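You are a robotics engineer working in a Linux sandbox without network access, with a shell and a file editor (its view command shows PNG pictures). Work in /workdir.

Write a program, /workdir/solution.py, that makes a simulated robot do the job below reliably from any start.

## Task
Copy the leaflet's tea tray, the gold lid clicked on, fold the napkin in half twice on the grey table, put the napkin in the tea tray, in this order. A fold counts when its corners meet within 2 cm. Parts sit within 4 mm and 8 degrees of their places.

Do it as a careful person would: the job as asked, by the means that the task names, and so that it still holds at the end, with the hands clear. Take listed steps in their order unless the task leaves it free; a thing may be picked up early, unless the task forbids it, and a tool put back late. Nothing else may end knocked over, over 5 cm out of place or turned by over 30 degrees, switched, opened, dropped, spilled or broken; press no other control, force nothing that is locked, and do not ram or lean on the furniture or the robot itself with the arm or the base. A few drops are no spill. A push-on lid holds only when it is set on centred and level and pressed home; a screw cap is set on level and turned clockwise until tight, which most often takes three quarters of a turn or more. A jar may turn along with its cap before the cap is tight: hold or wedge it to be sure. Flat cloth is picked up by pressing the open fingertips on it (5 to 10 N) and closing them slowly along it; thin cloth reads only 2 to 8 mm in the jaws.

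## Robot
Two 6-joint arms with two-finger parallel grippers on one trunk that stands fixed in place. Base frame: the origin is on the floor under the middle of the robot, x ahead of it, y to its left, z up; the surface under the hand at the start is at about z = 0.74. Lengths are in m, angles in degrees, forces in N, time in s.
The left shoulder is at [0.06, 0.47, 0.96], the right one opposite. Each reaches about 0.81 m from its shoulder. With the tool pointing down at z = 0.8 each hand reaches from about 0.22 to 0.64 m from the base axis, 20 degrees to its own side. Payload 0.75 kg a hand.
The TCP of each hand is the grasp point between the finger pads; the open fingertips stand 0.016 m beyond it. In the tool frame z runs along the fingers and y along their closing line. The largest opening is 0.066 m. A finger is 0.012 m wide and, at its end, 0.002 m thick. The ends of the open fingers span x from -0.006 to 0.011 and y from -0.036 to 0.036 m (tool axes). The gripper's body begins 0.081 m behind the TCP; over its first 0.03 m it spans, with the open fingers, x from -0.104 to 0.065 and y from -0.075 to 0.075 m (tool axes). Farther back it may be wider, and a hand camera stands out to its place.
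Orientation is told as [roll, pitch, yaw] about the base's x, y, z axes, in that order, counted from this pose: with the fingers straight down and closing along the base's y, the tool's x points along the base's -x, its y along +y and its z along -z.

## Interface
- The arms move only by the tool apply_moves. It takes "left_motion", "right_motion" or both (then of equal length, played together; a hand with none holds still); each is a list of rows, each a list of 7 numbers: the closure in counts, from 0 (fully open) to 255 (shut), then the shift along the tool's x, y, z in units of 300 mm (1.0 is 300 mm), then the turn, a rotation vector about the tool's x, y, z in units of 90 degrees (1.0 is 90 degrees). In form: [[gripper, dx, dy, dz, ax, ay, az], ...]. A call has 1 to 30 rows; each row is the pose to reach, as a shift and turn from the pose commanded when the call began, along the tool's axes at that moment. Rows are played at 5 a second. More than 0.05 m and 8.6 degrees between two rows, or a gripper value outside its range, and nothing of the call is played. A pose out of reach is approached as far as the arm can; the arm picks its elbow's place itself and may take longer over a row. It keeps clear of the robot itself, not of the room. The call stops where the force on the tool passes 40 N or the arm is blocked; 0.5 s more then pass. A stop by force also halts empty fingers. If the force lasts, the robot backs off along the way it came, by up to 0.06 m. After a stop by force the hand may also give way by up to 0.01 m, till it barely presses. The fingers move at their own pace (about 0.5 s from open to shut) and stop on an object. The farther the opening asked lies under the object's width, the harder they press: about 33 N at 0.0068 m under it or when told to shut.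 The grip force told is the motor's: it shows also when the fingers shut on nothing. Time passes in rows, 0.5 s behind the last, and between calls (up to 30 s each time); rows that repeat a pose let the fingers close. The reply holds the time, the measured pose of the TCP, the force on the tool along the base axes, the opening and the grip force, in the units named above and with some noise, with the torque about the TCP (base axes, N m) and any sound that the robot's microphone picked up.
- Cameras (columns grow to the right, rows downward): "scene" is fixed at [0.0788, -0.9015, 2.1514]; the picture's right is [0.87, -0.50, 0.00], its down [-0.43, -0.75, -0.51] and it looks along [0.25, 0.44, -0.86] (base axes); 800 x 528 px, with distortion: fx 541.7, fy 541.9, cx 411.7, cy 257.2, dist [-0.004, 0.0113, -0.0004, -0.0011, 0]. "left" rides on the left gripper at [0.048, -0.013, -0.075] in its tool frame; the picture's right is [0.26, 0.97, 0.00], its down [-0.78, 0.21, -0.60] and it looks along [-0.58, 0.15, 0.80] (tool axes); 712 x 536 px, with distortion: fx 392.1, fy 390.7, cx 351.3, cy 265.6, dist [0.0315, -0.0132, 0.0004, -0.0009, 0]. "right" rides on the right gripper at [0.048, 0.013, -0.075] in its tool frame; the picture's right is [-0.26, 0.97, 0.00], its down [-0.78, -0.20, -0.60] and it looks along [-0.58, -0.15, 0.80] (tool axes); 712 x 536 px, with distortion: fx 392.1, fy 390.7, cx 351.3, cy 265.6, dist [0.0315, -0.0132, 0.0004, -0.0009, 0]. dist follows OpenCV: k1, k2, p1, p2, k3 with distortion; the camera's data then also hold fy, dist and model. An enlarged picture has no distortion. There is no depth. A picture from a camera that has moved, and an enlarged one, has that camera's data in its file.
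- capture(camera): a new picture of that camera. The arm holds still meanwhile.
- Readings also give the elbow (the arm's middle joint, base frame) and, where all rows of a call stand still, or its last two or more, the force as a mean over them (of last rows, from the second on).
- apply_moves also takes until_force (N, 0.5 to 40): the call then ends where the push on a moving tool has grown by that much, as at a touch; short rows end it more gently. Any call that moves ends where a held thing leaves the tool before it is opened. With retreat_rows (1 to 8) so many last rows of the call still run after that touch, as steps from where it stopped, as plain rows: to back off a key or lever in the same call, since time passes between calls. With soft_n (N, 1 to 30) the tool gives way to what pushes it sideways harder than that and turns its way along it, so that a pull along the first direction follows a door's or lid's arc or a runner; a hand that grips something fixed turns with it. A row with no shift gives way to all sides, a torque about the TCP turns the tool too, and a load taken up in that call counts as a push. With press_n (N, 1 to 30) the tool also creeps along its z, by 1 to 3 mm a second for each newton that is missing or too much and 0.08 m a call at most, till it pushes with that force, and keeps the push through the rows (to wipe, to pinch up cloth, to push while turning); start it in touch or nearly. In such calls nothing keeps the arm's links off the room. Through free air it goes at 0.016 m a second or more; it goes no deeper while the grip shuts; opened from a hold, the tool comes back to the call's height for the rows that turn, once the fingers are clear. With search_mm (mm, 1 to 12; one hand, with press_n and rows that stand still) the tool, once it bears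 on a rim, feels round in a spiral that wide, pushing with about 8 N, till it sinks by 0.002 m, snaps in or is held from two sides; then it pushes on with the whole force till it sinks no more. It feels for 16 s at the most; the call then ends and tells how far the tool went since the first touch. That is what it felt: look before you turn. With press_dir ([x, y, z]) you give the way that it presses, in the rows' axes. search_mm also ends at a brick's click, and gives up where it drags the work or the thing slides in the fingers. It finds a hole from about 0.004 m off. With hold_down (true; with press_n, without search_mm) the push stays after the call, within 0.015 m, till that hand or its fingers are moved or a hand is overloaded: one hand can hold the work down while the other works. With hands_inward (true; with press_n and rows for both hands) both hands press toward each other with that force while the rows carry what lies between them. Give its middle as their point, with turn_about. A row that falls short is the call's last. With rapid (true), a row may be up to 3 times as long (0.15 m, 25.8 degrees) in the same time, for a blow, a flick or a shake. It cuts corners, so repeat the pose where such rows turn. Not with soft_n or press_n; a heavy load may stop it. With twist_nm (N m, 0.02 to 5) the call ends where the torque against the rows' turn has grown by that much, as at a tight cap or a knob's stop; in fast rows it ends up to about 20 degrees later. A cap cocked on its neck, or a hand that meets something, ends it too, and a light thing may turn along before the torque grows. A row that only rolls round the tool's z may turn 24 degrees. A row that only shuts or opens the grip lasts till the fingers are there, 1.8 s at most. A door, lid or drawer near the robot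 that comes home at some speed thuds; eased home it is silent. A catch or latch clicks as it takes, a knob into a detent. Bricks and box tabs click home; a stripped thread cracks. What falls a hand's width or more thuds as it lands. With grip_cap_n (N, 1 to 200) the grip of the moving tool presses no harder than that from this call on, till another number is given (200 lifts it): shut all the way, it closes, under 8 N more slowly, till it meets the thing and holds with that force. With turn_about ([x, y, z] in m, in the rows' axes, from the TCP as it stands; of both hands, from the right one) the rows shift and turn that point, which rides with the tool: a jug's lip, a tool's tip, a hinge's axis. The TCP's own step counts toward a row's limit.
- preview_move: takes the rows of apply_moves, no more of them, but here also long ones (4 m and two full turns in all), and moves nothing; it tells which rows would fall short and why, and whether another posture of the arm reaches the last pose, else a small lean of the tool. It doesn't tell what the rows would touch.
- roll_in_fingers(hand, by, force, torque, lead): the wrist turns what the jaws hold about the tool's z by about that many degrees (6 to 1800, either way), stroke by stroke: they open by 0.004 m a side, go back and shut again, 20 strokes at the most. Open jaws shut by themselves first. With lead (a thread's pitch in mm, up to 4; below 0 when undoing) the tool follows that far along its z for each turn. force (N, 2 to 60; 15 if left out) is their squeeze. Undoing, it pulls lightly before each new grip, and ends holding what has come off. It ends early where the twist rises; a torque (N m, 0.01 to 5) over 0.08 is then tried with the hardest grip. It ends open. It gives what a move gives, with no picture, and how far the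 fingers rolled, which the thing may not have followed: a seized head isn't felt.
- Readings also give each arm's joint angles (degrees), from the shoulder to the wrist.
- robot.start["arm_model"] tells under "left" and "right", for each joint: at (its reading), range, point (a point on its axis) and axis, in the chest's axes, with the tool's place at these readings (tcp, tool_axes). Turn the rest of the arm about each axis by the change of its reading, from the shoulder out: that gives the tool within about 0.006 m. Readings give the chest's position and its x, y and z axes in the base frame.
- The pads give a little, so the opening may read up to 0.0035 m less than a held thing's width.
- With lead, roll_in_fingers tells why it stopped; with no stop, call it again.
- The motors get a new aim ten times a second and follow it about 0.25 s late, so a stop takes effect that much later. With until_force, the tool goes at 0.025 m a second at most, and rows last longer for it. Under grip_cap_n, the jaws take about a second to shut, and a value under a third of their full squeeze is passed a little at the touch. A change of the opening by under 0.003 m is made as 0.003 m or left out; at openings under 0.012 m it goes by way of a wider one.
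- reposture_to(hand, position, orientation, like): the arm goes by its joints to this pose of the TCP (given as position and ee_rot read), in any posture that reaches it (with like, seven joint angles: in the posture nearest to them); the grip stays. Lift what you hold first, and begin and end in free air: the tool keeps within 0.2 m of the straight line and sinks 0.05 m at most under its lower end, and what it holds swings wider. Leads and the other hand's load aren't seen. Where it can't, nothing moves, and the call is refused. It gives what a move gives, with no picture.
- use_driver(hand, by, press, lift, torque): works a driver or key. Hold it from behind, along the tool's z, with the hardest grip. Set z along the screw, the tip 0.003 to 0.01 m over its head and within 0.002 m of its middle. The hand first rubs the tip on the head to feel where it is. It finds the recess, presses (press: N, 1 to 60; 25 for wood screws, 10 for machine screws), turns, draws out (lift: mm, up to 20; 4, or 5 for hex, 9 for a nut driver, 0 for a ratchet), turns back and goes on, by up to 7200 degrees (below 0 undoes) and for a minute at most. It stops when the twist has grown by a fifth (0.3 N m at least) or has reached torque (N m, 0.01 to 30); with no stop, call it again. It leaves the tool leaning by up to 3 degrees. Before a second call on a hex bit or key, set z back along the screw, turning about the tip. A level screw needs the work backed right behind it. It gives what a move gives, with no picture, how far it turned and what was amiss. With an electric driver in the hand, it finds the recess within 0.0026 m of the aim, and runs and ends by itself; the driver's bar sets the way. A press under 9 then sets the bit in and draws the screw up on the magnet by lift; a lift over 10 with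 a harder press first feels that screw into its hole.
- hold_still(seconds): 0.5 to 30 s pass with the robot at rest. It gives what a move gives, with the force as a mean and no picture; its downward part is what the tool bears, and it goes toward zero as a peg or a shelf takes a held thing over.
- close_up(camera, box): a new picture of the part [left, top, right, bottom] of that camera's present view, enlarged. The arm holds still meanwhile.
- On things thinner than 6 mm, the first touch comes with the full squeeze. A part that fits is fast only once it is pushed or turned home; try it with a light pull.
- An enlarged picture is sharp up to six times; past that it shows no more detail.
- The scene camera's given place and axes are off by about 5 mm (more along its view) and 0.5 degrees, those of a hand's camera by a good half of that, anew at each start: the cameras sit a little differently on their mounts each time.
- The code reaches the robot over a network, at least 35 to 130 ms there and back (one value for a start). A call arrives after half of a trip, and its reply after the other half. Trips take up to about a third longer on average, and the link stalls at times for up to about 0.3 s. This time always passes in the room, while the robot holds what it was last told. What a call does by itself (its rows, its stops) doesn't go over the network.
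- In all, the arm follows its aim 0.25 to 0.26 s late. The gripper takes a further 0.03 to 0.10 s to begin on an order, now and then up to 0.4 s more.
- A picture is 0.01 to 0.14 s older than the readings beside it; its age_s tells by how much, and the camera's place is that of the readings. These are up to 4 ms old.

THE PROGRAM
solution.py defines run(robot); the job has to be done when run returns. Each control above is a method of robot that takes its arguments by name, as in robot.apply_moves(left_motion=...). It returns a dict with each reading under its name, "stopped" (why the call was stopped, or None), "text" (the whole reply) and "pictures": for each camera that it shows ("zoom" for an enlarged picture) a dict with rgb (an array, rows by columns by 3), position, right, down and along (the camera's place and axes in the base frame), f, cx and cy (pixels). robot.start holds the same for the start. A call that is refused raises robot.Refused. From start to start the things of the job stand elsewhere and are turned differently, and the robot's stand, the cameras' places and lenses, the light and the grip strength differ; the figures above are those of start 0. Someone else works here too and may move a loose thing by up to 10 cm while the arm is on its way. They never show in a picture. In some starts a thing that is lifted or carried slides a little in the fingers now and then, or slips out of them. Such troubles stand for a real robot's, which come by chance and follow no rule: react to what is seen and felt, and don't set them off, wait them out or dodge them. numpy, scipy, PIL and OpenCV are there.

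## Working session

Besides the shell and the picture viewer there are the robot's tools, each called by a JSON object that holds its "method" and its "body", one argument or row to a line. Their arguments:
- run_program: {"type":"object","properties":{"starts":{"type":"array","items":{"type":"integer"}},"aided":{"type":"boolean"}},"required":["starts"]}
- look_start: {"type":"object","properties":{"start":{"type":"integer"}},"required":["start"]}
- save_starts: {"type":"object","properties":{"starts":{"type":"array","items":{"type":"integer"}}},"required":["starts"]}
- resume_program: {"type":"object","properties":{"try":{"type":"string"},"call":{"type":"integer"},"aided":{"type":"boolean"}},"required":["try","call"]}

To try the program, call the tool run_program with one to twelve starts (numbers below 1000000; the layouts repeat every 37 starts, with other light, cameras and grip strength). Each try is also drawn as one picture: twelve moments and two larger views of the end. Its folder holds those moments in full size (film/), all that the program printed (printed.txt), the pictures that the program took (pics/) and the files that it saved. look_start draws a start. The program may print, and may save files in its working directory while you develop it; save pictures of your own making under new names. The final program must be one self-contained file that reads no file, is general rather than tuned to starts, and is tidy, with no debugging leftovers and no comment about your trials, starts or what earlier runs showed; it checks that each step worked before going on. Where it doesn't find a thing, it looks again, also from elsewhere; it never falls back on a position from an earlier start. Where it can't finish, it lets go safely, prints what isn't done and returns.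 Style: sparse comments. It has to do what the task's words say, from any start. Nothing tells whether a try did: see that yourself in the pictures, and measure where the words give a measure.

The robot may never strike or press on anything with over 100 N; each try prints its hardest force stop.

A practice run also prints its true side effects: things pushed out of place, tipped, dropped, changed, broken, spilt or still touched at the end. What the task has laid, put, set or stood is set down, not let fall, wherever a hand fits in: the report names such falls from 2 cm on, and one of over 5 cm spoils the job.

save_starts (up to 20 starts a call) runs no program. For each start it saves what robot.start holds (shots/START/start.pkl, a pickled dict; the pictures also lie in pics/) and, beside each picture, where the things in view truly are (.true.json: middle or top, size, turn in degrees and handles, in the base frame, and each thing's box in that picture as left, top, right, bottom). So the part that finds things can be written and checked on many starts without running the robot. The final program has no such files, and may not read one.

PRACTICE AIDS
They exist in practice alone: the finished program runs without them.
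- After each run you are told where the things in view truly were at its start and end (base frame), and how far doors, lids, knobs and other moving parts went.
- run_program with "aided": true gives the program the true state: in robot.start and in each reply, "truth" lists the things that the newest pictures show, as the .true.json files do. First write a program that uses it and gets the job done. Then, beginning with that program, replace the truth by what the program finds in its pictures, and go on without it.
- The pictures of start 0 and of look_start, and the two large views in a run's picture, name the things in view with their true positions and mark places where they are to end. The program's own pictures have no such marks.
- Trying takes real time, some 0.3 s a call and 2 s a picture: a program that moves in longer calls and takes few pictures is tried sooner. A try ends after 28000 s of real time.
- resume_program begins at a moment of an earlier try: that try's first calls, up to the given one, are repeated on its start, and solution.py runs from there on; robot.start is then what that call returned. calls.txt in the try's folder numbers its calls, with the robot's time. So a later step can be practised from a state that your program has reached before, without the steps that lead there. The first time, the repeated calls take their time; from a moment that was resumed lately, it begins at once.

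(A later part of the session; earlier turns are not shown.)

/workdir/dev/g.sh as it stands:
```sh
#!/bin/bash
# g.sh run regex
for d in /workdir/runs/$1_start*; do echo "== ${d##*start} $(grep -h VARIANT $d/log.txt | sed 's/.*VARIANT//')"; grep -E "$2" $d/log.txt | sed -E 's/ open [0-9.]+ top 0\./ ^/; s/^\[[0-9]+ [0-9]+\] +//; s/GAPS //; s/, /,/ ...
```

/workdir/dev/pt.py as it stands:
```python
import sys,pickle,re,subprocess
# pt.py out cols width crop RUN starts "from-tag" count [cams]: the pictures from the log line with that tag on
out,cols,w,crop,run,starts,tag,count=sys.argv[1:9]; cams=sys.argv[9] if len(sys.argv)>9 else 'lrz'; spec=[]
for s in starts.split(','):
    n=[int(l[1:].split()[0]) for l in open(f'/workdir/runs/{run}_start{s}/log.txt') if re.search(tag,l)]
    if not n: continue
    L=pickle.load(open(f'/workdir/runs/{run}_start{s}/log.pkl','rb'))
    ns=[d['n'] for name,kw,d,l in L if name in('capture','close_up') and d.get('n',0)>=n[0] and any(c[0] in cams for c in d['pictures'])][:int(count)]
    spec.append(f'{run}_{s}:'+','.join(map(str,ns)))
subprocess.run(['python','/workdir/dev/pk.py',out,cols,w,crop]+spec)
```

{"method": "run_program", "body": {
  "starts": [12,49,86,123,160,197,234,271,308,345],
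  "aided": true
}}

```text
start 12: the program ran to its end; ended at 252 s after 131 calls; force stops 0; side effects: none; picture: runs/031_start12/film.png
truly, at the start (base frame, m): small tea cup middle [0.302, 0.528, 0.767], turned -171.0 degrees; small tea cup middle [0.642, 0.343, 0.767], turned 64.0 degrees; honey pot middle [0.728, 0.306, 0.777], turned -121.0 degrees; honey pot lid middle [0.284, 0.393, 0.754], turned 155.0 degrees; tea caddy middle [0.428, 0.483, 0.773], turned 168.0 degrees; tea strainer middle [0.464, 0.576, 0.754], turned -94.0 degrees; caddy lid middle [0.5, 0.399, 0.748], turned -68.0 degrees; napkin middle [0.458, 0.088, 0.74], its own corners [[0.283, 0.267, 0.741], [0.283, -0.077, 0.741], [0.624, -0.084, 0.741], [0.625, 0.26, 0.741]], 100% lying open; grey table top [0.585, 0.06, 0.74], turned -90.0 degrees; tea tray top [0.396, -0.285, 0.746], turned -90.0 degrees; tea tray middle [0.44, -0.285, 0.749], turned -90.0 degrees
truly, at the end (base frame, m): small tea cup middle [0.302, 0.528, 0.767], turned -171.0 degrees; small tea cup middle [0.642, 0.343, 0.767], turned 64.0 degrees; honey pot middle [0.728, 0.306, 0.777], turned -121.0 degrees; honey pot lid middle [0.284, 0.393, 0.754], turned 155.0 degrees; tea caddy middle [0.428, 0.483, 0.773], turned 168.0 degrees; tea strainer middle [0.464, 0.576, 0.754], turned -94.0 degrees; caddy lid middle [0.5, 0.399, 0.748], turned -68.0 degrees; napkin middle [0.392, -0.24, 0.754], its own corners [[0.333, -0.122, 0.758], [0.356, -0.279, 0.75], [0.252, -0.207, 0.745], [0.453, -0.061, 0.741]], 46% lying open; grey table top [0.585, 0.06, 0.74], turned -90.0 degrees; tea tray top [0.396, -0.285, 0.746], turned -90.0 degrees; tea tray middle [0.44, -0.285, 0.749], turned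 -90.0 degrees

start 49: the program ran to its end; ended at 264 s after 133 calls; force stops 0; side effects: none; picture: runs/031_start49/film.png
truly, at the start (base frame, m): small tea cup middle [0.302, 0.528, 0.767], turned -171.0 degrees; small tea cup middle [0.642, 0.343, 0.767], turned 64.0 degrees; honey pot middle [0.728, 0.306, 0.777], turned -121.0 degrees; honey pot lid middle [0.284, 0.393, 0.754], turned 155.0 degrees; tea caddy middle [0.428, 0.483, 0.773], turned 168.0 degrees; tea strainer middle [0.464, 0.576, 0.754], turned -94.0 degrees; caddy lid middle [0.5, 0.399, 0.748], turned -68.0 degrees; napkin middle [0.458, 0.088, 0.74], its own corners [[0.283, 0.267, 0.741], [0.283, -0.077, 0.741], [0.624, -0.084, 0.741], [0.625, 0.26, 0.741]], 100% lying open; grey table top [0.585, 0.06, 0.74], turned -90.0 degrees; tea tray top [0.396, -0.285, 0.746], turned -90.0 degrees; tea tray middle [0.44, -0.285, 0.749], turned -90.0 degrees
truly, at the end (base frame, m): small tea cup middle [0.302, 0.528, 0.767], turned -171.0 degrees; small tea cup middle [0.642, 0.343, 0.767], turned 64.0 degrees; honey pot middle [0.728, 0.306, 0.777], turned -121.0 degrees; honey pot lid middle [0.284, 0.393, 0.754], turned 155.0 degrees; tea caddy middle [0.428, 0.483, 0.773], turned 168.0 degrees; tea strainer middle [0.464, 0.576, 0.754], turned -94.0 degrees; caddy lid middle [0.5, 0.399, 0.748], turned -68.0 degrees; napkin middle [0.391, -0.289, 0.75], its own corners [[0.295, -0.209, 0.747], [0.326, -0.196, 0.762], [0.352, -0.344, 0.752], [0.304, -0.227, 0.747]], 27% lying open; grey table top [0.585, 0.06, 0.74], turned -90.0 degrees; tea tray middle [0.44, -0.285, 0.749], turned -90.0 degrees

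start 86: the program ran to its end; ended at 270 s after 140 calls; force stops 0; side effects: none; picture: runs/031_start86/film.png
truly, at the start (base frame, m): small tea cup middle [0.302, 0.528, 0.767], turned -171.0 degrees; small tea cup middle [0.642, 0.343, 0.767], turned 64.0 degrees; honey pot middle [0.728, 0.306, 0.777], turned -121.0 degrees; honey pot lid middle [0.284, 0.393, 0.754], turned 155.0 degrees; tea caddy middle [0.428, 0.484, 0.773], turned 168.0 degrees; tea strainer middle [0.464, 0.576, 0.754], turned -94.0 degrees; caddy lid middle [0.5, 0.4, 0.748], turned -68.0 degrees; napkin middle [0.458, 0.088, 0.74], its own corners [[0.283, 0.267, 0.741], [0.283, -0.076, 0.741], [0.624, -0.083, 0.741], [0.624, 0.26, 0.741]], 100% lying open; grey table top [0.585, 0.06, 0.74], turned -90.0 degrees; tea tray top [0.397, -0.285, 0.746], turned -90.0 degrees; tea tray middle [0.44, -0.285, 0.749], turned -90.0 degrees
truly, at the end (base frame, m): small tea cup middle [0.302, 0.528, 0.767], turned -171.0 degrees; small tea cup middle [0.642, 0.343, 0.767], turned 64.0 degrees; honey pot middle [0.728, 0.306, 0.777], turned -121.0 degrees; honey pot lid middle [0.284, 0.393, 0.754], turned 155.0 degrees; tea caddy middle [0.428, 0.484, 0.773], turned 168.0 degrees; tea strainer middle [0.464, 0.576, 0.754], turned -94.0 degrees; caddy lid middle [0.5, 0.4, 0.748], turned -68.0 degrees; napkin middle [0.389, -0.289, 0.751], its own corners [[0.291, -0.224, 0.747], [0.328, -0.183, 0.747], [0.319, -0.208, 0.758], [0.295, -0.237, 0.747]], 28% lying open; grey table top [0.585, 0.06, 0.74], turned -90.0 degrees; tea tray top [0.397, -0.285, 0.746], turned -90.0 degrees; tea tray middle [0.44, -0.285, 0.749], turned -90.0 degrees

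start 123: the program ran to its end; ended at 265 s after 140 calls; force stops 0; side effects: none; picture: runs/031_start123/film.png
truly, at the start (base frame, m): small tea cup middle [0.302, 0.528, 0.767], turned -171.0 degrees; small tea cup middle [0.642, 0.343, 0.767], turned 64.0 degrees; honey pot middle [0.728, 0.306, 0.777], turned -121.0 degrees; honey pot lid middle [0.284, 0.393, 0.754], turned 155.0 degrees; tea caddy middle [0.428, 0.483, 0.773], turned 168.0 degrees; tea strainer middle [0.464, 0.576, 0.754], turned -94.0 degrees; caddy lid middle [0.5, 0.399, 0.748], turned -68.0 degrees; napkin middle [0.458, 0.088, 0.74], its own corners [[0.283, 0.267, 0.741], [0.283, -0.077, 0.741], [0.624, -0.084, 0.741], [0.625, 0.26, 0.741]], 100% lying open; grey table top [0.585, 0.06, 0.74], turned -90.0 degrees; tea tray top [0.396, -0.285, 0.746], turned -90.0 degrees; tea tray middle [0.44, -0.285, 0.749], turned -90.0 degrees
truly, at the end (base frame, m): small tea cup middle [0.302, 0.528, 0.767], turned -171.0 degrees; small tea cup middle [0.642, 0.343, 0.767], turned 64.0 degrees; honey pot middle [0.728, 0.306, 0.777], turned -121.0 degrees; honey pot lid middle [0.284, 0.393, 0.754], turned 155.0 degrees; tea caddy middle [0.428, 0.483, 0.773], turned 168.0 degrees; tea strainer middle [0.464, 0.576, 0.754], turned -94.0 degrees; caddy lid middle [0.5, 0.399, 0.748], turned -68.0 degrees; napkin middle [0.388, -0.288, 0.751], its own corners [[0.284, -0.218, 0.762], [0.333, -0.278, 0.749], [0.408, -0.38, 0.747], [0.288, -0.223, 0.747]], 26% lying open; grey table top [0.585, 0.06, 0.74], turned -90.0 degrees; tea tray middle [0.44, -0.285, 0.749], turned -90.0 degrees

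start 160: the program ran to its end; ended at 260 s after 129 calls; force stops 0; side effects: none; picture: runs/031_start160/film.png
truly, at the start (base frame, m): small tea cup middle [0.302, 0.528, 0.767], turned -171.0 degrees; small tea cup middle [0.642, 0.343, 0.767], turned 64.0 degrees; honey pot middle [0.728, 0.306, 0.777], turned -121.0 degrees; honey pot lid middle [0.284, 0.393, 0.754], turned 155.0 degrees; tea caddy middle [0.428, 0.484, 0.773], turned 168.0 degrees; tea strainer middle [0.464, 0.576, 0.754], turned -94.0 degrees; caddy lid middle [0.5, 0.4, 0.748], turned -68.0 degrees; napkin middle [0.458, 0.088, 0.74], its own corners [[0.283, 0.267, 0.741], [0.283, -0.076, 0.741], [0.624, -0.083, 0.741], [0.624, 0.26, 0.741]], 100% lying open; grey table top [0.585, 0.06, 0.74], turned -90.0 degrees; tea tray top [0.397, -0.285, 0.746], turned -90.0 degrees; tea tray middle [0.44, -0.285, 0.749], turned -90.0 degrees
truly, at the end (base frame, m): small tea cup middle [0.302, 0.528, 0.767], turned -171.0 degrees; small tea cup middle [0.642, 0.343, 0.767], turned 64.0 degrees; honey pot middle [0.728, 0.306, 0.777], turned -121.0 degrees; honey pot lid middle [0.284, 0.393, 0.754], turned 155.0 degrees; tea caddy middle [0.428, 0.484, 0.773], turned 168.0 degrees; tea strainer middle [0.464, 0.576, 0.754], turned -94.0 degrees; caddy lid middle [0.5, 0.4, 0.748], turned -68.0 degrees; napkin middle [0.392, -0.297, 0.751], its own corners [[0.287, -0.255, 0.76], [0.332, -0.281, 0.749], [0.427, -0.351, 0.765], [0.289, -0.258, 0.747]], 25% lying open; grey table top [0.585, 0.06, 0.74], turned -90.0 degrees; tea tray top [0.397, -0.285, 0.746], turned -90.0 degrees; tea tray middle [0.44, -0.285, 0.749], turned -90.0 degrees

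start 197: the program ran to its end; ended at 258 s after 132 calls; force stops 0; side effects: none; picture: runs/031_start197/film.png
truly, at the start (base frame, m): small tea cup middle [0.302, 0.528, 0.767], turned -171.0 degrees; small tea cup middle [0.642, 0.343, 0.767], turned 64.0 degrees; honey pot middle [0.728, 0.306, 0.777], turned -121.0 degrees; honey pot lid middle [0.284, 0.393, 0.754], turned 155.0 degrees; tea caddy middle [0.428, 0.484, 0.773], turned 168.0 degrees; tea strainer middle [0.464, 0.576, 0.754], turned -94.0 degrees; caddy lid middle [0.5, 0.4, 0.748], turned -68.0 degrees; napkin middle [0.458, 0.088, 0.74], its own corners [[0.283, 0.267, 0.741], [0.283, -0.076, 0.741], [0.624, -0.083, 0.741], [0.624, 0.26, 0.741]], 100% lying open; grey table top [0.585, 0.06, 0.74], turned -90.0 degrees; tea tray top [0.397, -0.285, 0.746], turned -90.0 degrees; tea tray middle [0.44, -0.285, 0.749], turned -90.0 degrees
truly, at the end (base frame, m): small tea cup middle [0.302, 0.528, 0.767], turned -171.0 degrees; small tea cup middle [0.642, 0.343, 0.767], turned 64.0 degrees; honey pot middle [0.728, 0.306, 0.777], turned -121.0 degrees; honey pot lid middle [0.284, 0.393, 0.754], turned 155.0 degrees; tea caddy middle [0.428, 0.484, 0.773], turned 168.0 degrees; tea strainer middle [0.464, 0.576, 0.754], turned -94.0 degrees; caddy lid middle [0.5, 0.4, 0.748], turned -68.0 degrees; napkin middle [0.389, -0.313, 0.753], its own corners [[0.287, -0.272, 0.761], [0.31, -0.313, 0.769], [0.31, -0.315, 0.762], [0.297, -0.253, 0.747]], 23% lying open; grey table top [0.585, 0.06, 0.74], turned -90.0 degrees; tea tray top [0.397, -0.285, 0.746], turned -90.0 degrees; tea tray middle [0.44, -0.285, 0.749], turned -90.0 degrees

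start 234: the program ran to its end; ended at 267 s after 146 calls; force stops 0; side effects: none; picture: runs/031_start234/film.png
truly, at the start (base frame, m): small tea cup middle [0.302, 0.528, 0.767], turned -171.0 degrees; small tea cup middle [0.642, 0.343, 0.767], turned 64.0 degrees; honey pot middle [0.728, 0.306, 0.777], turned -121.0 degrees; honey pot lid middle [0.284, 0.393, 0.754], turned 155.0 degrees; tea caddy middle [0.428, 0.483, 0.773], turned 168.0 degrees; tea strainer middle [0.464, 0.576, 0.754], turned -94.0 degrees; caddy lid middle [0.5, 0.399, 0.748], turned -68.0 degrees; napkin middle [0.458, 0.088, 0.74], its own corners [[0.283, 0.267, 0.741], [0.283, -0.077, 0.741], [0.624, -0.084, 0.741], [0.625, 0.26, 0.741]], 100% lying open; grey table top [0.585, 0.06, 0.74], turned -90.0 degrees; tea tray top [0.396, -0.285, 0.746], turned -90.0 degrees; tea tray middle [0.44, -0.285, 0.749], turned -90.0 degrees
truly, at the end (base frame, m): small tea cup middle [0.302, 0.528, 0.767], turned -171.0 degrees; small tea cup middle [0.642, 0.343, 0.767], turned 64.0 degrees; honey pot middle [0.728, 0.306, 0.777], turned -121.0 degrees; honey pot lid middle [0.284, 0.393, 0.754], turned 155.0 degrees; tea caddy middle [0.428, 0.483, 0.773], turned 168.0 degrees; caddy lid middle [0.5, 0.399, 0.748], turned -68.0 degrees; napkin middle [0.37, -0.27, 0.751], its own corners [[0.486, -0.203, 0.747], [0.439, -0.208, 0.767], [0.218, -0.186, 0.701], [0.472, -0.201, 0.747]], 37% lying open; grey table top [0.585, 0.06, 0.74], turned -90.0 degrees; tea tray top [0.396, -0.285, 0.746], turned -90.0 degrees; tea tray middle [0.44, -0.285, 0.749], turned -90.0 degrees

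start 271: the program ran to its end; ended at 332 s after 188 calls; force stops 0; side effects: none; picture: runs/031_start271/film.png
truly, at the start (base frame, m): small tea cup middle [0.302, 0.528, 0.767], turned -171.0 degrees; small tea cup middle [0.642, 0.343, 0.767], turned 64.0 degrees; honey pot middle [0.728, 0.306, 0.777], turned -121.0 degrees; honey pot lid middle [0.284, 0.393, 0.754], turned 155.0 degrees; tea caddy middle [0.428, 0.483, 0.773], turned 168.0 degrees; tea strainer middle [0.464, 0.576, 0.754], turned -94.0 degrees; caddy lid middle [0.5, 0.399, 0.748], turned -68.0 degrees; napkin middle [0.458, 0.088, 0.74], its own corners [[0.283, 0.267, 0.741], [0.283, -0.077, 0.741], [0.624, -0.084, 0.741], [0.625, 0.26, 0.741]], 100% lying open; grey table top [0.585, 0.06, 0.74], turned -90.0 degrees; tea tray top [0.396, -0.285, 0.746], turned -90.0 degrees; tea tray middle [0.44, -0.285, 0.749], turned -90.0 degrees
truly, at the end (base frame, m): small tea cup middle [0.302, 0.528, 0.767], turned -171.0 degrees; small tea cup middle [0.642, 0.343, 0.767], turned 64.0 degrees; honey pot middle [0.728, 0.306, 0.777], turned -121.0 degrees; honey pot lid middle [0.284, 0.393, 0.754], turned 155.0 degrees; tea caddy middle [0.428, 0.483, 0.773], turned 168.0 degrees; tea strainer middle [0.464, 0.576, 0.754], turned -94.0 degrees; caddy lid middle [0.5, 0.399, 0.748], turned -68.0 degrees; napkin middle [0.39, -0.299, 0.753], its own corners [[0.283, -0.268, 0.762], [0.344, -0.314, 0.749], [0.454, -0.367, 0.765], [0.287, -0.267, 0.756]], 22% lying open; grey table top [0.585, 0.06, 0.74], turned -90.0 degrees; tea tray top [0.396, -0.285, 0.746], turned -90.0 degrees; tea tray middle [0.44, -0.285, 0.749], turned -90.0 degrees

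start 308: the program ran to its end; ended at 284 s after 156 calls; force stops 0; side effects: none; picture: runs/031_start308/film.png
truly, at the start (base frame, m): small tea cup middle [0.302, 0.528, 0.767], turned -171.0 degrees; small tea cup middle [0.642, 0.343, 0.767], turned 64.0 degrees; honey pot middle [0.728, 0.306, 0.777], turned -121.0 degrees; tea caddy middle [0.428, 0.483, 0.773], turned 168.0 degrees; tea strainer middle [0.464, 0.576, 0.754], turned -94.0 degrees; caddy lid middle [0.5, 0.399, 0.748], turned -68.0 degrees; napkin middle [0.458, 0.088, 0.74], its own corners [[0.283, 0.267, 0.741], [0.283, -0.077, 0.741], [0.624, -0.084, 0.741], [0.625, 0.26, 0.741]], 100% lying open; grey table top [0.585, 0.06, 0.74], turned -90.0 degrees; tea tray top [0.396, -0.285, 0.746], turned -90.0 degrees
truly, at the end (base frame, m): small tea cup middle [0.302, 0.528, 0.767], turned -171.0 degrees; small tea cup middle [0.642, 0.343, 0.767], turned 64.0 degrees; honey pot middle [0.728, 0.306, 0.777], turned -121.0 degrees; honey pot lid middle [0.284, 0.393, 0.754], turned 155.0 degrees; tea caddy middle [0.428, 0.483, 0.773], turned 168.0 degrees; tea strainer middle [0.464, 0.576, 0.754], turned -94.0 degrees; caddy lid middle [0.5, 0.399, 0.748], turned -68.0 degrees; napkin middle [0.384, -0.286, 0.75], its own corners [[0.296, -0.217, 0.747], [0.295, -0.197, 0.756], [0.295, -0.236, 0.755], [0.301, -0.234, 0.747]], 28% lying open; grey table top [0.585, 0.06, 0.74], turned -90.0 degrees; tea tray top [0.396, -0.285, 0.746], turned -90.0 degrees; tea tray middle [0.44, -0.285, 0.749], turned -90.0 degrees

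start 345: the program ran to its end; ended at 280 s after 137 calls; force stops 0; side effects: none; picture: runs/031_start345/film.png
truly, at the start (base frame, m): small tea cup middle [0.302, 0.528, 0.767], turned -171.0 degrees; small tea cup middle [0.642, 0.343, 0.767], turned 64.0 degrees; honey pot middle [0.728, 0.306, 0.777], turned -121.0 degrees; honey pot lid middle [0.284, 0.393, 0.754], turned 155.0 degrees; tea caddy middle [0.428, 0.483, 0.773], turned 168.0 degrees; tea strainer middle [0.464, 0.576, 0.754], turned -94.0 degrees; caddy lid middle [0.5, 0.399, 0.748], turned -68.0 degrees; napkin middle [0.458, 0.088, 0.74], its own corners [[0.283, 0.267, 0.741], [0.283, -0.077, 0.741], [0.624, -0.084, 0.741], [0.625, 0.26, 0.741]], 100% lying open; grey table top [0.585, 0.06, 0.74], turned -90.0 degrees; tea tray top [0.396, -0.285, 0.746], turned -90.0 degrees
truly, at the end (base frame, m): small tea cup middle [0.302, 0.528, 0.767], turned -171.0 degrees; small tea cup middle [0.642, 0.343, 0.767], turned 64.0 degrees; honey pot middle [0.728, 0.306, 0.777], turned -121.0 degrees; honey pot lid middle [0.284, 0.393, 0.754], turned 155.0 degrees; tea caddy middle [0.428, 0.483, 0.773], turned 168.0 degrees; tea strainer middle [0.464, 0.576, 0.754], turned -94.0 degrees; caddy lid middle [0.5, 0.399, 0.748], turned -68.0 degrees; napkin middle [0.407, -0.228, 0.754], its own corners [[0.347, -0.103, 0.742], [0.339, -0.151, 0.747], [0.298, -0.367, 0.747], [0.369, -0.102, 0.741]], 36% lying open; grey table top [0.585, 0.06, 0.74], turned -90.0 degrees; tea tray top [0.396, -0.285, 0.746], turned -90.0 degrees; tea tray middle [0.44, -0.285, 0.749], turned -90.0 degrees
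```

```bash
cd /workdir; dev/g.sh 031 "SPUN|pressed (l|r)|PINCH 2|rel|2 free|FOLD 2|SHORT|STOPPED" 120
```

```text
== 12  {'op': 0.034, 'e': 0.002, 'F': 7, 'rel': 0.066, 'sweep': 0}
VARIANT {'op': 0.034,'e': 0.002,'F': 7,'rel': 0.066,'sweep': 0}
SPUN [[-7,-4,-1],[-7,-5,-1],[-338,-47,0],[-338,-48,0]] ^755
pressed left seen 3 roll 0.6
pressed right seen 2.2 roll 0.2
PINCH 2 [(0.0038,[-2,-0]),(0.0038,[-3,1])]
call 83 STOPPED stopped in row 4 (right hand): the held thing left the tool; the commanded pose is now the measured one
rel [[-8,13,-4],[-184,-18,-87]] [0.0023,0]
2 free [[3,-24,0],[-276,9,-31],[-42,-31,34],[-321,2,3]] ^775
FOLD 2 [[3,-24,0],[-276,9,-31],[-42,-31,34],[-321,2,3]] ^775
SPUN 2 [[22,-7,0],[-157,-207,-21],[37,-49,33],[-142,-249,12]] ^774
== 123  {'op': 0.034, 'e': 0.002, 'F': 7, 'rel': 0.02, 'sweep': 0.025}
VARIANT {'op': 0.034,'e': 0.002,'F': 7,'rel': 0.02,'sweep': 0.025}
SPUN [[-5,-8,0],[-6,-7,0],[-340,-14,0],[-341,-13,0]] ^756
pressed left seen 2.6 roll 0.6
pressed right seen 5.4 roll 0.5
pressed right seen 1.4 roll 0.3
PINCH 2 [(0.0028,[-3,-3]),(0.0015,[-5,3])]
rel [[-5,-20,-9],[-119,-125,-92]] [0.0018,0.0015]
call 94 STOPPED stopped in row 14 (left hand): the held thing left the tool; the commanded pose is now the measured one
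2 free [[-5,-9,-1],[-122,-84,-2],[-47,-48,1],[-164,-123,0]] ^772
FOLD 2 [[-5,-9,-1],[-122,-84,-2],[-47,-48,1],[-164,-123,0]] ^772
SPUN 2 [[7,-6,0],[56,-112,-1],[47,-76,1],[96,-182,0]] ^772
== 160  {'op': 0.039, 'e': 0.002, 'F': 7, 'rel': 0.02, 'sweep': 0.025}
VARIANT {'op': 0.039,'e': 0.002,'F': 7,'rel': 0.02,'sweep': 0.025}
SPUN [[-7,-3,-1],[-8,-5,-1],[-342,-26,0],[-343,-28,0]] ^754
pressed left seen 1.4 roll 0.4
pressed right seen 1 roll 0.4
PINCH 2 [(0.0018,[-2,-1]),(0.0065,[-2,1])]
rel [[-2,9,-4],[-86,-124,-99]] [0.0018,0.0022]
2 free [[-10,-4,-1],[-89,-102,23],[-26,-47,1],[-105,-145,25]] ^768
FOLD 2 [[-10,-4,-1],[-89,-102,23],[-26,-47,1],[-105,-145,25]] ^768
SPUN 2 [[2,-10,-1],[75,-116,23],[36,-36,1],[109,-142,25]] ^768
== 197  {'op': 0.045, 'e': 0.002, 'F': 7, 'rel': 0.02, 'sweep': 0.025}
VARIANT {'op': 0.045,'e': 0.002,'F': 7,'rel': 0.02,'sweep': 0.025}
SPUN [[-9,-3,-1],[-8,-9,0],[-340,-34,-1],[-339,-40,0]] ^755
pressed left seen 4.2 roll 0.2
pressed right seen 3.8 roll 0.2
pressed left seen 1.4 roll 0.3
PINCH 2 [(0.0053,[1,1]),(0.0062,[2,1])]
rel [[3,6,30],[-2,17,3]] [0.0022,0.0019]
2 free [[-9,-5,-1],[11,3,3],[-39,-29,10],[-19,-21,14]] ^769
FOLD 2 [[-9,-5,-1],[11,3,3],[-39,-29,10],[-19,-21,14]] ^769
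SPUN 2 [[1,-10,-1],[-2,-4,-9],[10,-55,20],[7,-49,12]] ^769
== 234  {'op': 0.034, 'e': 0.002, 'F': 7, 'rel': 0.066, 'sweep': 0}
VARIANT {'op': 0.034,'e': 0.002,'F': 7,'rel': 0.066,'sweep': 0}
SPUN [[-8,-6,0],[-8,-6,0],[-339,-35,0],[-339,-35,0]] ^757
pressed left seen 1.8 roll 0.5
pressed right seen 4.2 roll 0.4
PINCH 2 [(0.0084,[-1,0]),(0,[-6,1])]
pressed left seen 3 roll 0.4
pressed right seen 4.4 roll 0.3
PINCH 2 [(0.0019,[-1,-1]),(0.0053,[-5,2])]
call 99 STOPPED stopped in row 4 (right hand): the held thing left the tool; the commanded pose is now the measured one
rel [[-5,14,-8],[-197,-20,-88]] [0.0019,0]
2 free [[-11,-12,0],[-250,22,-26],[-37,-18,26],[-276,16,0]] ^778
FOLD 2 [[-11,-12,0],[-250,22,-26],[-37,-18,26],[-276,16,0]] ^778
SPUN 2 [[5,-18,0],[-190,-143,-23],[-24,-45,14],[-219,-170,-9]] ^771
== 271  {'op': 0.039, 'e': 0.002, 'F': 7, 'rel': 0.066, 'sweep': 0}
VARIANT {'op': 0.039,'e': 0.002,'F': 7,'rel': 0.066,'sweep': 0}
SPUN [[-7,-3,-1],[-8,-7,0],[-339,-39,-1],[-340,-43,0]] ^755
pressed left seen 3.4 roll 0.5
pressed right seen 3 roll 0.2
pressed left seen -1 roll 0.3
pressed left seen 2.2 roll 0.4
PINCH 2 [(0.0076,[0,0]),(0.0056,[-2,1])]
pressed left seen 1.4 roll 0.3
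pressed right seen 3 roll 0.6
PINCH 2 [(0.0081,[1,1]),(0.0042,[-4,0])]
pressed left seen 3.4 roll 0.3
pressed right seen 4.8 roll 0.2
pressed left seen -1.8 roll 0.6
pressed left seen -1.4 roll 0.5
PINCH 2 [(0.0017,[-2,1]),(0.0022,[-4,1])]
rel [[1,4,-3],[-88,-124,-102]] [0.0017,0.002]
2 free [[-8,-3,-1],[-100,-77,8],[-43,-63,0],[-135,-137,9]] ^768
FOLD 2 [[-8,-3,-1],[-100,-77,8],[-43,-63,0],[-135,-137,9]] ^768
SPUN 2 [[0,-9,-1],[50,-108,9],[39,-72,0],[89,-171,10]] ^768
== 308  {'op': 0.045, 'e': 0.002, 'F': 7, 'rel': 0.066, 'sweep': 0}
VARIANT {'op': 0.045,'e': 0.002,'F': 7,'rel': 0.066,'sweep': 0}
SPUN [[-8,-4,-1],[-8,-8,0],[-339,-47,-1],[-339,-51,0]] ^756
pressed left seen 1.8 roll 0.3
pressed right seen 2.6 roll 0.1
PINCH 2 [(0.0112,[2,0]),(0.005,[-1,2])]
pressed left seen 4.2 roll 0.4
pressed right seen 1.8 roll 0.5
pressed left seen 4.6 roll 0.3
pressed left seen 2.2 roll 0.5
PINCH 2 [(0.0047,[-1,0]),(0.0079,[1,1])]
rel [[-2,12,11],[-1,9,4]] [0.0022,0.0022]
2 free [[-17,-5,-1],[-44,-3,1],[25,4,11],[-2,6,13]] ^767
FOLD 2 [[-17,-5,-1],[-44,-3,1],[25,4,11],[-2,6,13]] ^767
SPUN 2 [[-3,-18,-1],[-15,-39,1],[7,24,11],[-5,3,13]] ^767
== 345  {'op': 0.034, 'e': 0.002, 'F': 7, 'rel': 0.02, 'sweep': 0.025}
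VARIANT {'op': 0.034,'e': 0.002,'F': 7,'rel': 0.02,'sweep': 0.025}
SPUN [[-8,-5,-1],[-8,-10,0],[-338,-47,-1],[-338,-52,0]] ^756
pressed left seen 3 roll 0.3
pressed right seen 2.2 roll 0.4
PINCH 2 [(0.0018,[1,1]),(0.0025,[-2,-1])]
call 89 STOPPED stopped in row 3 (right hand): the held thing left the tool; the commanded pose is now the measured one
rel [[-11,13,-3],[-187,-15,-87]] [0.0016,0.0003]
2 free [[3,-22,0],[-258,20,-33],[-10,-20,33],[-271,22,0]] ^774
FOLD 2 [[3,-22,0],[-258,20,-33],[-10,-20,33],[-271,22,0]] ^774
SPUN 2 [[21,-7,0],[-150,-226,-33],[29,-7,32],[-142,-226,-1]] ^773
== 49  {'op': 0.039, 'e': 0.002, 'F': 7, 'rel': 0.066, 'sweep': 0}
VARIANT {'op': 0.039,'e': 0.002,'F': 7,'rel': 0.066,'sweep': 0}
SPUN [[-10,-16,0],[-9,-8,0],[-342,-22,0],[-341,-14,0]] ^756
pressed left seen 3 roll 0.3
pressed right seen -1.8 roll -0
pressed right seen 2 roll 0.2
PINCH 2 [(0.0059,[-3,-3]),(0.0077,[-6,5])]
rel [[3,7,-8],[-51,-69,-100]] [0.002,0.0018]
2 free [[-11,-15,0],[-74,-43,5],[-27,-42,2],[-90,-70,7]] ^773
FOLD 2 [[-11,-15,0],[-74,-43,5],[-27,-42,2],[-90,-70,7]] ^773
SPUN 2 [[14,-14,0],[32,-77,11],[36,-37,2],[54,-100,13]] ^774
== 86  {'op': 0.045, 'e': 0.002, 'F': 7, 'rel': 0.066, 'sweep': 0}
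VARIANT {'op': 0.045,'e': 0.002,'F': 7,'rel': 0.066,'sweep': 0}
SPUN [[-10,-4,-1],[-10,-10,0],[-340,-25,-1],[-340,-31,0]] ^756
pressed left seen 4.6 roll 0.3
pressed right seen 3.8 roll 0.1
pressed left seen -0.2 roll 0.5
pressed left seen -0.2 roll 0.6
PINCH 2 [(0.0027,[0,1]),(0.0054,[1,-0])]
rel [[5,-6,29],[1,7,-2]] [0.0027,0.0017]
2 free [[-9,-7,-1],[13,6,-14],[-44,-37,16],[-22,-24,3]] ^771
FOLD 2 [[-9,-7,-1],[13,6,-13],[-44,-37,15],[-22,-24,3]] ^771
SPUN 2 [[4,-11,-1],[-3,18,-12],[24,-57,14],[17,-28,3]] ^776
```

```bash
cd /workdir; python dev/pt.py dev/n044.jpg 6 320 - 031 197,86,308,160 "PINCH 2" 6; grep -E "2 laid|corners \[\[2[3-9]|^\S+ \S+ +\[\[" runs/031_start{197,86,308}/log.txt | cut -c1-170
```

```text
24
runs/031_start197/log.txt:[25 44] corners [[288.0, -74.0], [626.0, -72.0], [620.0, 266.0], [282.0, 268.0]]
runs/031_start197/log.txt:[67 138] corners [[272.0, -92.0], [606.0, -46.0], [592.0, 114.0], [248.0, 62.0]]
runs/031_start197/log.txt:[67 138]    [[595, 106, 742], [255, 72, 741], [247, 63, 741], [586, 103, 741]] 0.52 0.755 {}
runs/031_start197/log.txt:[92 175] 2 laid GAPS [[-7, -5, -1], [-2, 10, -28], [-30, -38, 49], [-25, -23, 22]] open 0.23 top 0.791
runs/031_start197/log.txt:[101 190]    [[593, 110, 742], [554, 81, 752], [565, 84, 755], [584, 105, 741]] 0.23 0.769 {}
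runs/031_start197/log.txt:[132 258]    [[287, -272, 761], [310, -313, 769], [310, -315, 762], [297, -253, 747]] 0.23 0.778 {}
runs/031_start86/log.txt:[25 45] corners [[288.0, -74.0], [628.0, -72.0], [620.0, 264.0], [282.0, 268.0]]
runs/031_start86/log.txt:[66 140] corners [[272.0, -88.0], [616.0, -58.0], [600.0, 106.0], [252.0, 64.0]]
runs/031_start86/log.txt:[66 140]    [[599, 100, 742], [259, 75, 741], [249, 65, 741], [589, 96, 741]] 0.53 0.756 {}
runs/031_start86/log.txt:[100 189] 2 laid GAPS [[-9, -6, -1], [0, 12, -32], [-23, -30, 38], [-14, -12, 7]] open 0.23 top 0.78
runs/031_start86/log.txt:[109 204]    [[590, 107, 742], [546, 70, 757], [559, 76, 744], [581, 100, 741]] 0.24 0.771 {}
runs/031_start86/log.txt:[140 270]    [[291, -224, 747], [328, -183, 747], [319, -208, 758], [295, -237, 747]] 0.28 0.786 {}
runs/031_start308/log.txt:[25 44] corners [[286.0, -74.0], [626.0, -72.0], [618.0, 264.0], [282.0, 268.0]]
runs/031_start308/log.txt:[68 142] corners [[278.0, -96.0], [618.0, -42.0], [592.0, 120.0], [250.0, 62.0]]
runs/031_start308/log.txt:[68 142]    [[595, 116, 742], [256, 69, 741], [248, 61, 741], [587, 112, 741]] 0.52 0.756 {}
runs/031_start308/log.txt:[115 204] 2 laid GAPS [[-17, -5, -2], [1, -3, -7], [-49, -15, 26], [-31, -13, 21]] open 0.24 top 0.783
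runs/031_start308/log.txt:[124 219]    [[610, 111, 741], [635, 115, 752], [591, 112, 753], [593, 106, 740]] 0.29 0.767 {}
runs/031_start308/log.txt:[136 249] corners [[286.0, -4.0], [452.0, -52.0], [496.0, 124.0], [352.0, 174.0]] unseen 0
runs/031_start308/log.txt:[156 284]    [[296, -217, 747], [295, -197, 756], [295, -236, 755], [301, -234, 747]] 0.28 0.777 {}
```

View /workdir/dev/n044.jpg

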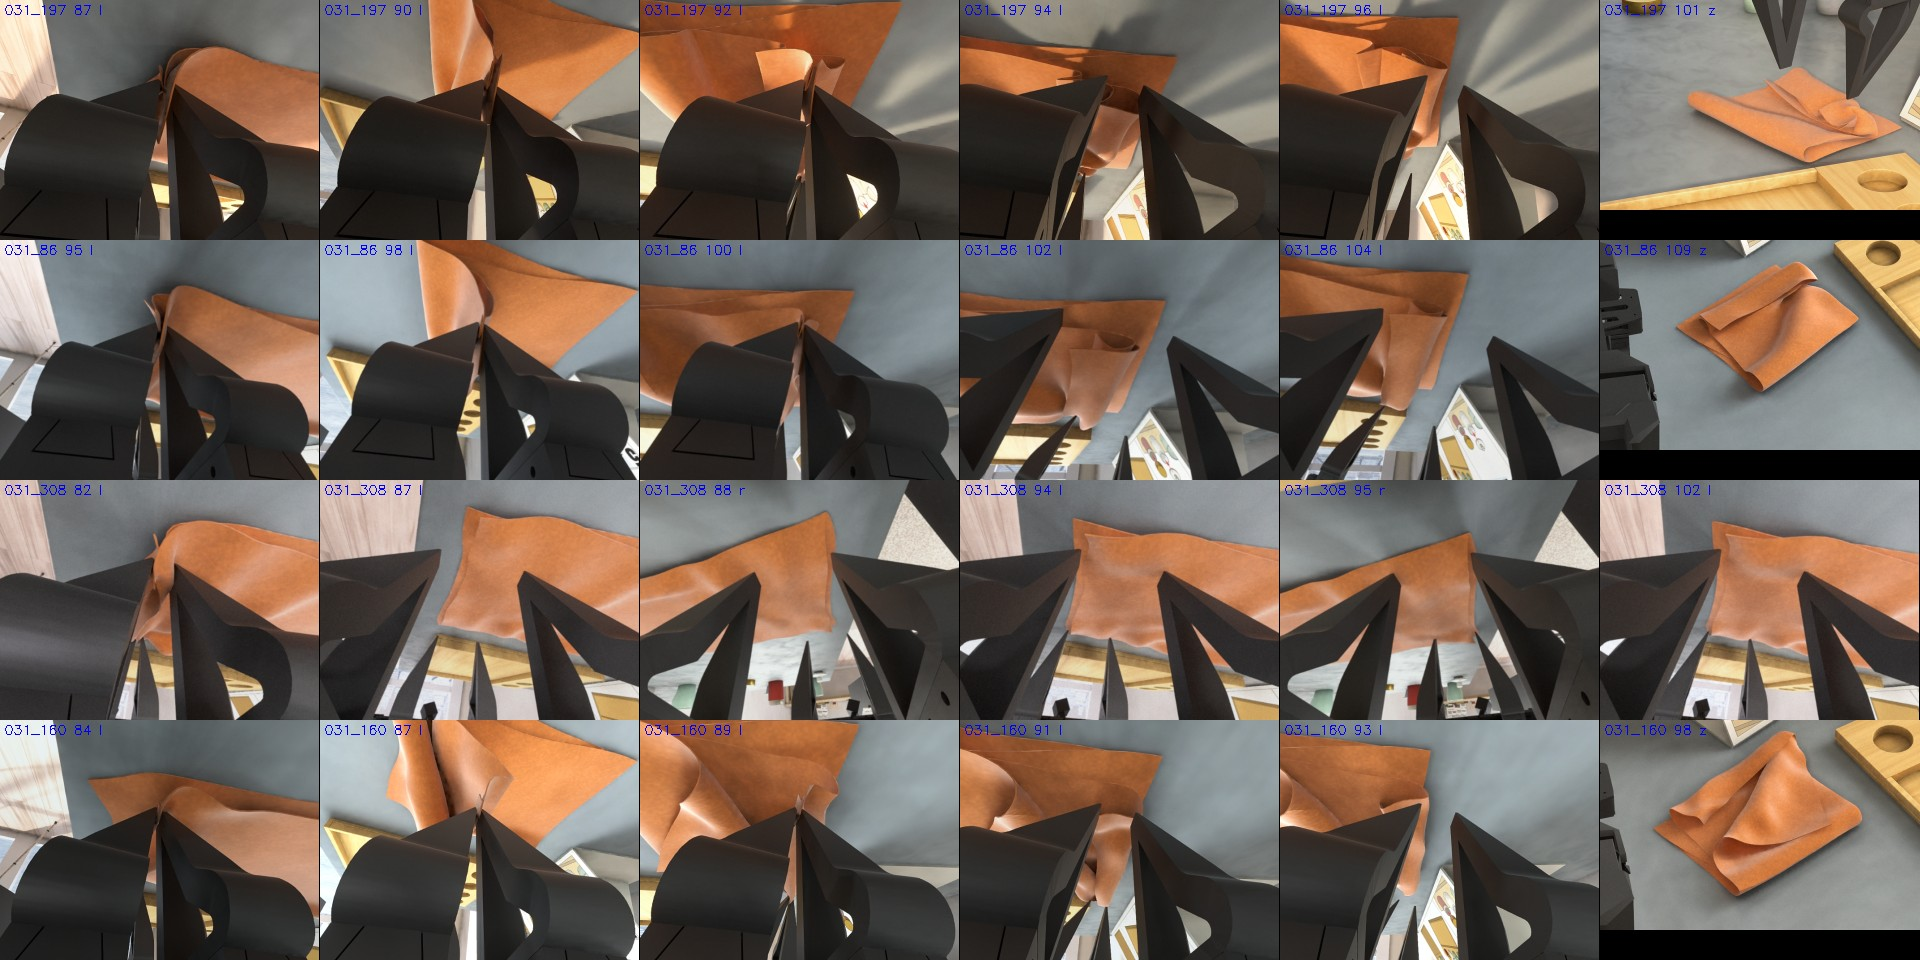

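```bash
cd /workdir; sed -n '/^def main/,/^def transfer/p' dev/t_t.py; dev/g.sh 026 "FOLD|2 hang|2 laid|PINCH|END" 120
```

```text
def main(robot):
    b=prepare(robot); R,L=b.right,b.left; arms=[R,L]; S={R:1,L:-1}
    rng=np.random.default_rng(int(abs(robot.start['pictures'].get('scene',{'position':[.1]})['position'][0])*1e4)+7)
    lean=33; ninset=.0075; inset=.016; centre=0; sweep2=.02
    depth=rng.choice([.034,.04,.045]); roll=rng.choice([0,2.5,4]); op=.053
    speed=rng.choice([.014,.03,.05,.08])
    LOG('VARIANT speed',speed,'depth',depth,'roll',roll)
    near,far,u,v,hd=fold1(robot,b,speed,centre=centre)
    P={R:near+u*ninset,L:far-u*inset}; AX={R:hand_axes(hd,lean),L:hand_axes(hd,6)}; LOG('P',[(P[a]*1000).round() for a in arms])
    for a in (L,R): b.travel(a,(at(P[a],.80)-AX[a]@PINCH,AX[a])); a.resync(); a.look()
    T=mpinch(robot,P,AX,op,{R:7,L:9},CLOTH_Z+.008); half=norm(T[L]-T[R])/2; mid=(T[L]+T[R])/2
    go(arms,[{a:(at(T[a],.785),AX[a]) for a in arms}],.012)
    go(arms,[{a:tilted(a,at(T[a]+.02*Y,.74+HANG+.035),AX[a],Y) for a in arms}],.012)
    lay(robot,arms,{a:np.array([mid[0]-S[a]*half,-.045]) for a in arms},{R:hand_axes(0,lean),L:hand_axes(0,8)},Y,.225,[(0,.166),(.085,.152),(.125,.125),(.17,.075)],speed,0,'2',sweep=sweep2)
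    go(arms,[{a:(tips(a)+[0,-S[a]*.05,.03],a.pose()[1]) for a in arms}],.02)
    b.park(R); b.park(L); mid=np.array([mid[0],.025]); zoom_at(robot,at(mid,.75),.11); gaps(robot,'FOLD 2'); nap(robot,'  ')
    transfer(robot,b,mid,depth,roll)
def transfer(robot,b,mid,depth,tilt,lift=.04):
== 12  speed 0.05 depth 0.034 roll 2.5
PINCH right off [-1.1 -1.6  0.6] roll 0.2 op 0.002 [0,1.1,12.5]
PINCH left off [-0.3 -0.3  1.1] roll -0 op 0.0043 [-1.9,1.2,12.1]
FOLD 1 [[3,-8,-1],[4,-9,-1],[-9,-342,0],[-8,-343,0]] ^756
PINCH right off [1.5 0.4 2.8] roll 0.1 op 0.0041 [0.1,0.6,12.5]
PINCH left off [ 2.8 -0.6  0.4] roll -0.3 op 0.0078 [-1.9,1.8,11.8]
2 hang [[16,-3,-10],[4,4,-2],[29,-35,-11],[17,-28,-3]] ^927
2 laid [[20,6,0],[7,8,0],[33,-15,0],[20,-13,0]] ^778
FOLD 2 [[21,5,0],[7,8,0],[34,-15,0],[20,-12,0]] ^765
PINCH 3 right tips [429,-46,743] open 0.0049 F [-1.4,-5.1,9] roll 2.2
END [[24,14,0],[8,7,0],[37,-5,0],[21,-12,0]] ^77
== 123  speed 0.03 depth 0.045 roll 4.0
PINCH right off [ 0.8 -0.2  0.6] roll -0 op 0.0029 [-1.4,-0.3,10.4]
PINCH left off [-1.  -1.3  0.6] roll -0.2 op 0.002 [-1.6,1,13.2]
FOLD 1 [[2,-8,-1],[6,-8,0],[-10,-344,-1],[-6,-344,0]] ^754
PINCH right off [2.4 2.1 3.3] roll 0.6 op 0.0041 [-0.5,-3.2,12.7]
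PINCH left off [-0.8 -1.2 -0.3] roll -0.2 op 0.0036 [0.5,0.3,15.6]
2 hang [[14,-2,-8],[0,1,-6],[18,-38,-3],[4,-35,-1]] ^922
2 laid [[13,4,-1],[-5,13,0],[23,-13,-2],[5,-4,-1]] ^779
FOLD 2 [[13,3,-1],[-5,13,1],[23,-13,-3],[5,-3,-1]] ^782
PINCH 3 right tips [404,-34,743] open 0.0034 F [-1.4,-5.8,7.9] roll 3.5
END [[23,13,1],[0,13,0],[28,-1,0],[5,-1,-1]] ^772
== 160  speed 0.014 depth 0.034 roll 4.0
PINCH right off [1.4 1.8 1.1] roll -0.2 op 0.005 [-0.3,0.7,12.3]
PINCH left off [ 0.6 -1.3  0.9] roll 0.1 op 0.0025 [-0.3,0.7,10.5]
FOLD 1 [[1,-8,-1],[4,-8,-1],[-11,-344,0],[-8,-344,0]] ^755
PINCH right off [1.6 1.1 3.1] roll 0.2 op 0.0018 [-0.7,-5.4,11.3]
PINCH left off [ 0.3 -0.1 -0.2] roll 0.1 op 0.0072 [-1.1,0.6,13.4]
2 hang [[4,-3,5],[10,8,-14],[6,-41,13],[12,-30,-6]] ^922
2 laid [[1,-20,0],[11,57,0],[5,-84,0],[15,-7,0]] ^775
FOLD 2 [[-2,-20,0],[11,56,0],[2,-82,0],[15,-6,0]] ^769
PINCH 3 right tips [408,-51,743] open 0.0029 F [-1.8,-5.1,7.9] roll 3.7
END [[9,0,0],[13,30,0],[11,-32,0],[15,-2,0]] ^776
== 197  speed 0.03 depth 0.034 roll 0.0
PINCH right off [1.5 0.2 0.4] roll -0.4 op 0.004 [2,1.4,12]
PINCH left off [-0.8 -0.4  0.4] roll -0.3 op 0.0056 [-3.1,0.9,13.2]
FOLD 1 [[2,-7,-1],[5,-8,0],[-12,-343,-1],[-9,-344,0]] ^755
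PINCH right off [-0.3  2.9  2.4] roll 0.6 op 0.0071 [-0.6,-0.3,11.6]
PINCH left off [-0.8 -0.4 -0.3] roll 0.1 op 0.0034 [1.5,-2,12.5]
2 hang [[4,-6,2],[-8,5,1],[5,-23,-6],[-7,-12,-7]] ^918
2 laid [[7,-5,-1],[-11,8,1],[16,-16,-2],[-2,-3,0]] ^776
FOLD 2 [[5,-8,0],[-10,8,1],[14,-19,-1],[-1,-3,0]] ^768
PINCH 3 right tips [405,-41,743] open 0.004 F [-2.1,-5,8.3] roll -0.5
END [[15,10,-1],[-8,3,1],[22,6,-2],[-1,-1,0]] ^779
== 234  speed 0.05 depth 0.034 roll 4.0
PINCH right off [ 1.3 -0.   0.5] roll -0.3 op 0.0043 [0.7,-0.2,10.7]
PINCH left off [ 0.5 -1.3  1.2] roll 0.3 op 0.0046 [-1.4,-0.1,12.7]
FOLD 1 [[2,-9,-1],[7,-9,0],[-6,-344,-1],[-1,-344,0]] ^756
PINCH right off [-0.4  0.   2.7] roll -0.1 op 0.0062 [-0.1,1.4,11.5]
PINCH left off [-0.1 -1.1  0.5] roll -0 op 0.0038 [-0.8,0.7,12.5]
2 hang [[10,0,-7],[1,-1,-12],[14,-32,3],[5,-33,-2]] ^921
2 laid [[15,0,0],[-6,18,1],[27,-20,-1],[6,-2,0]] ^782
FOLD 2 [[15,1,0],[-6,18,1],[27,-19,-1],[6,-2,0]] ^775
PINCH 3 right tips [408,-50,743] open 0.0036 F [-1.7,-5.1,9.1] roll 3.5
END [[52,70,-18],[-3,18,0],[62,51,-19],[7,-1,-1]] ^774
== 271  speed 0.014 depth 0.034 roll 0.0
PINCH right off [ 0.6 -0.3  0.2] roll -0.2 op 0.002 [1,0.9,11.2]
PINCH left off [ 2.4 -2.1  0.6] roll -0.1 op 0.0042 [-1.9,0.2,11.5]
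FOLD 1 [[5,-8,0],[5,-8,0],[-13,-343,0],[-13,-343,0]] ^755
PINCH right off [0.6 3.7 2.4] roll 0.9 op 0.0039 [-0.4,-0.5,10.3]
PINCH left off [-0.  -0.2 -0.4] roll 0.2 op 0.0042 [-2.8,2.9,9.4]
2 hang [[7,-2,2],[-7,6,0],[26,-53,-7],[12,-45,-9]] ^918
2 laid [[7,-5,1],[0,17,-1],[23,-51,0],[16,-29,-2]] ^773
FOLD 2 [[7,-6,2],[0,18,0],[23,-53,0],[16,-29,-2]] ^765
PINCH 3 right tips [423,-39,743] open 0.0034 F [-2.2,-5.4,7.3] roll -0.3
END [[22,9,0],[2,9,1],[36,-4,-1],[16,-4,0]] ^774
== 308  speed 0.05 depth 0.04 roll 4.0
PINCH right off [0.3 0.7 0.9] roll -0.3 op 0.0036 [-1.4,-0.1,11.8]
PINCH left off [-1.1 -1.1  1.3] roll -0.2 op 0.005 [-1,-0.2,10.4]
FOLD 1 [[5,-8,0],[6,-9,0],[-8,-343,0],[-7,-344,0]] ^755
PINCH right off [1.7 1.1 2.9] roll -0.2 op 0.0068 [0.5,2.1,11.9]
PINCH left off [ 1.  -2.1  0.5] roll -0 op 0.0061 [1.1,-2.1,13.8]
2 hang [[11,-1,-6],[6,0,-13],[10,-30,5],[5,-29,-2]] ^922
2 laid [[12,2,0],[3,18,0],[14,-17,-1],[5,-1,-1]] ^778
FOLD 2 [[12,2,-1],[3,19,0],[14,-17,-2],[5,0,-1]] ^774
PINCH 3 right tips [412,-41,744] open 0.0079 F [-3.2,-5.6,10.1] roll 3.6
END [[13,15,-1],[4,18,0],[15,-4,-2],[6,-1,-1]] ^779
== 345  speed 0.08 depth 0.045 roll 4.0
PINCH right off [1.1 0.7 0.8] roll -0.4 op 0.0037 [-1.1,-1.3,9.3]
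PINCH left off [ 1.8 -1.6  1.1] roll 0 op 0.002 [-1.1,0.1,12.8]
FOLD 1 [[6,-10,0],[6,-9,-1],[-4,-344,1],[-4,-343,0]] ^757
PINCH right off [-0.  -0.2  2.9] roll -0.2 op 0.0075 [1.2,2.6,10.8]
PINCH left off [ 1.  -1.4  0.3] roll -0.3 op 0.0065 [0.2,0.1,14.2]
2 hang [[20,-6,-7],[1,0,-11],[11,-16,3],[-8,-10,-1]] ^922
2 laid [[18,1,1],[7,31,0],[9,-30,0],[-2,0,-1]] ^777
FOLD 2 [[17,1,1],[7,30,0],[9,-29,0],[-1,0,-1]] ^766
PINCH 3 right tips [416,-34,744] open 0.0083 F [-3.2,-6.2,8.1] roll 3.8
END [[28,12,1],[12,20,0],[8,-5,0],[-8,3,-1]] ^777
== 49  speed 0.05 depth 0.04 roll 2.5
PINCH right off [-0.6  4.6  7.1] roll -0.5 op 0.0053 [-0.8,0.8,13.2]
PINCH left off [ 0.  -1.7  2.4] roll 0.2 op 0.0044 [-0.1,0.8,13.2]
FOLD 1 [[4,-9,-1],[2,-9,-1],[-5,-343,0],[-7,-343,0]] ^756
PINCH right off [4.  5.4 9.8] roll 0.6 op 0.0046 [-1.4,-2.7,10.7]
PINCH left off [-2.6 -6.8  2.5] roll -0.6 op 0.0055 [-1.5,-1.6,13.4]
2 hang [[20,-4,-2],[7,3,0],[9,-45,-7],[-4,-38,-5]] ^92
2 laid [[17,-4,1],[1,5,0],[23,-9,0],[7,0,-1]] ^772
FOLD 2 [[16,-4,1],[1,5,0],[23,-9,0],[8,0,-1]] ^772
PINCH 3 right tips [413,-25,749] open 0.0117 F [-2.6,-7.2,10.6] roll 2.4
END [[23,18,1],[2,2,0],[27,16,0],[6,0,-1]] ^774
== 86  speed 0.08 depth 0.045 roll 2.5
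PINCH right off [1.9 0.8 0.5] roll -0.2 op 0.002 [0.4,-0.5,11.5]
PINCH left off [ 0.7 -0.8  1.5] roll -0.1 op 0.0048 [-2.3,1.7,11]
FOLD 1 [[3,-8,-1],[5,-9,-1],[-9,-343,0],[-7,-344,0]] ^755
PINCH right off [2.1 1.7 3.2] roll 0.3 op 0.0024 [-0.9,-3.5,11.1]
PINCH left off [ 1.3 -1.4  0.8] roll -0.3 op 0.0034 [0.5,-1.2,14.7]
2 hang [[20,0,-7],[-1,7,-6],[16,-36,-4],[-5,-29,-3]] ^917
2 laid [[18,3,1],[3,13,0],[13,-10,0],[-2,0,-1]] ^776
FOLD 2 [[18,2,1],[3,13,0],[13,-11,0],[-2,0,-1]] ^772
PINCH 3 right tips [418,-35,743] open 0.0092 F [-2.6,-5,7.8] roll 2
END [[25,7,1],[6,9,0],[17,-1,0],[-2,1,-1]] ^777
```

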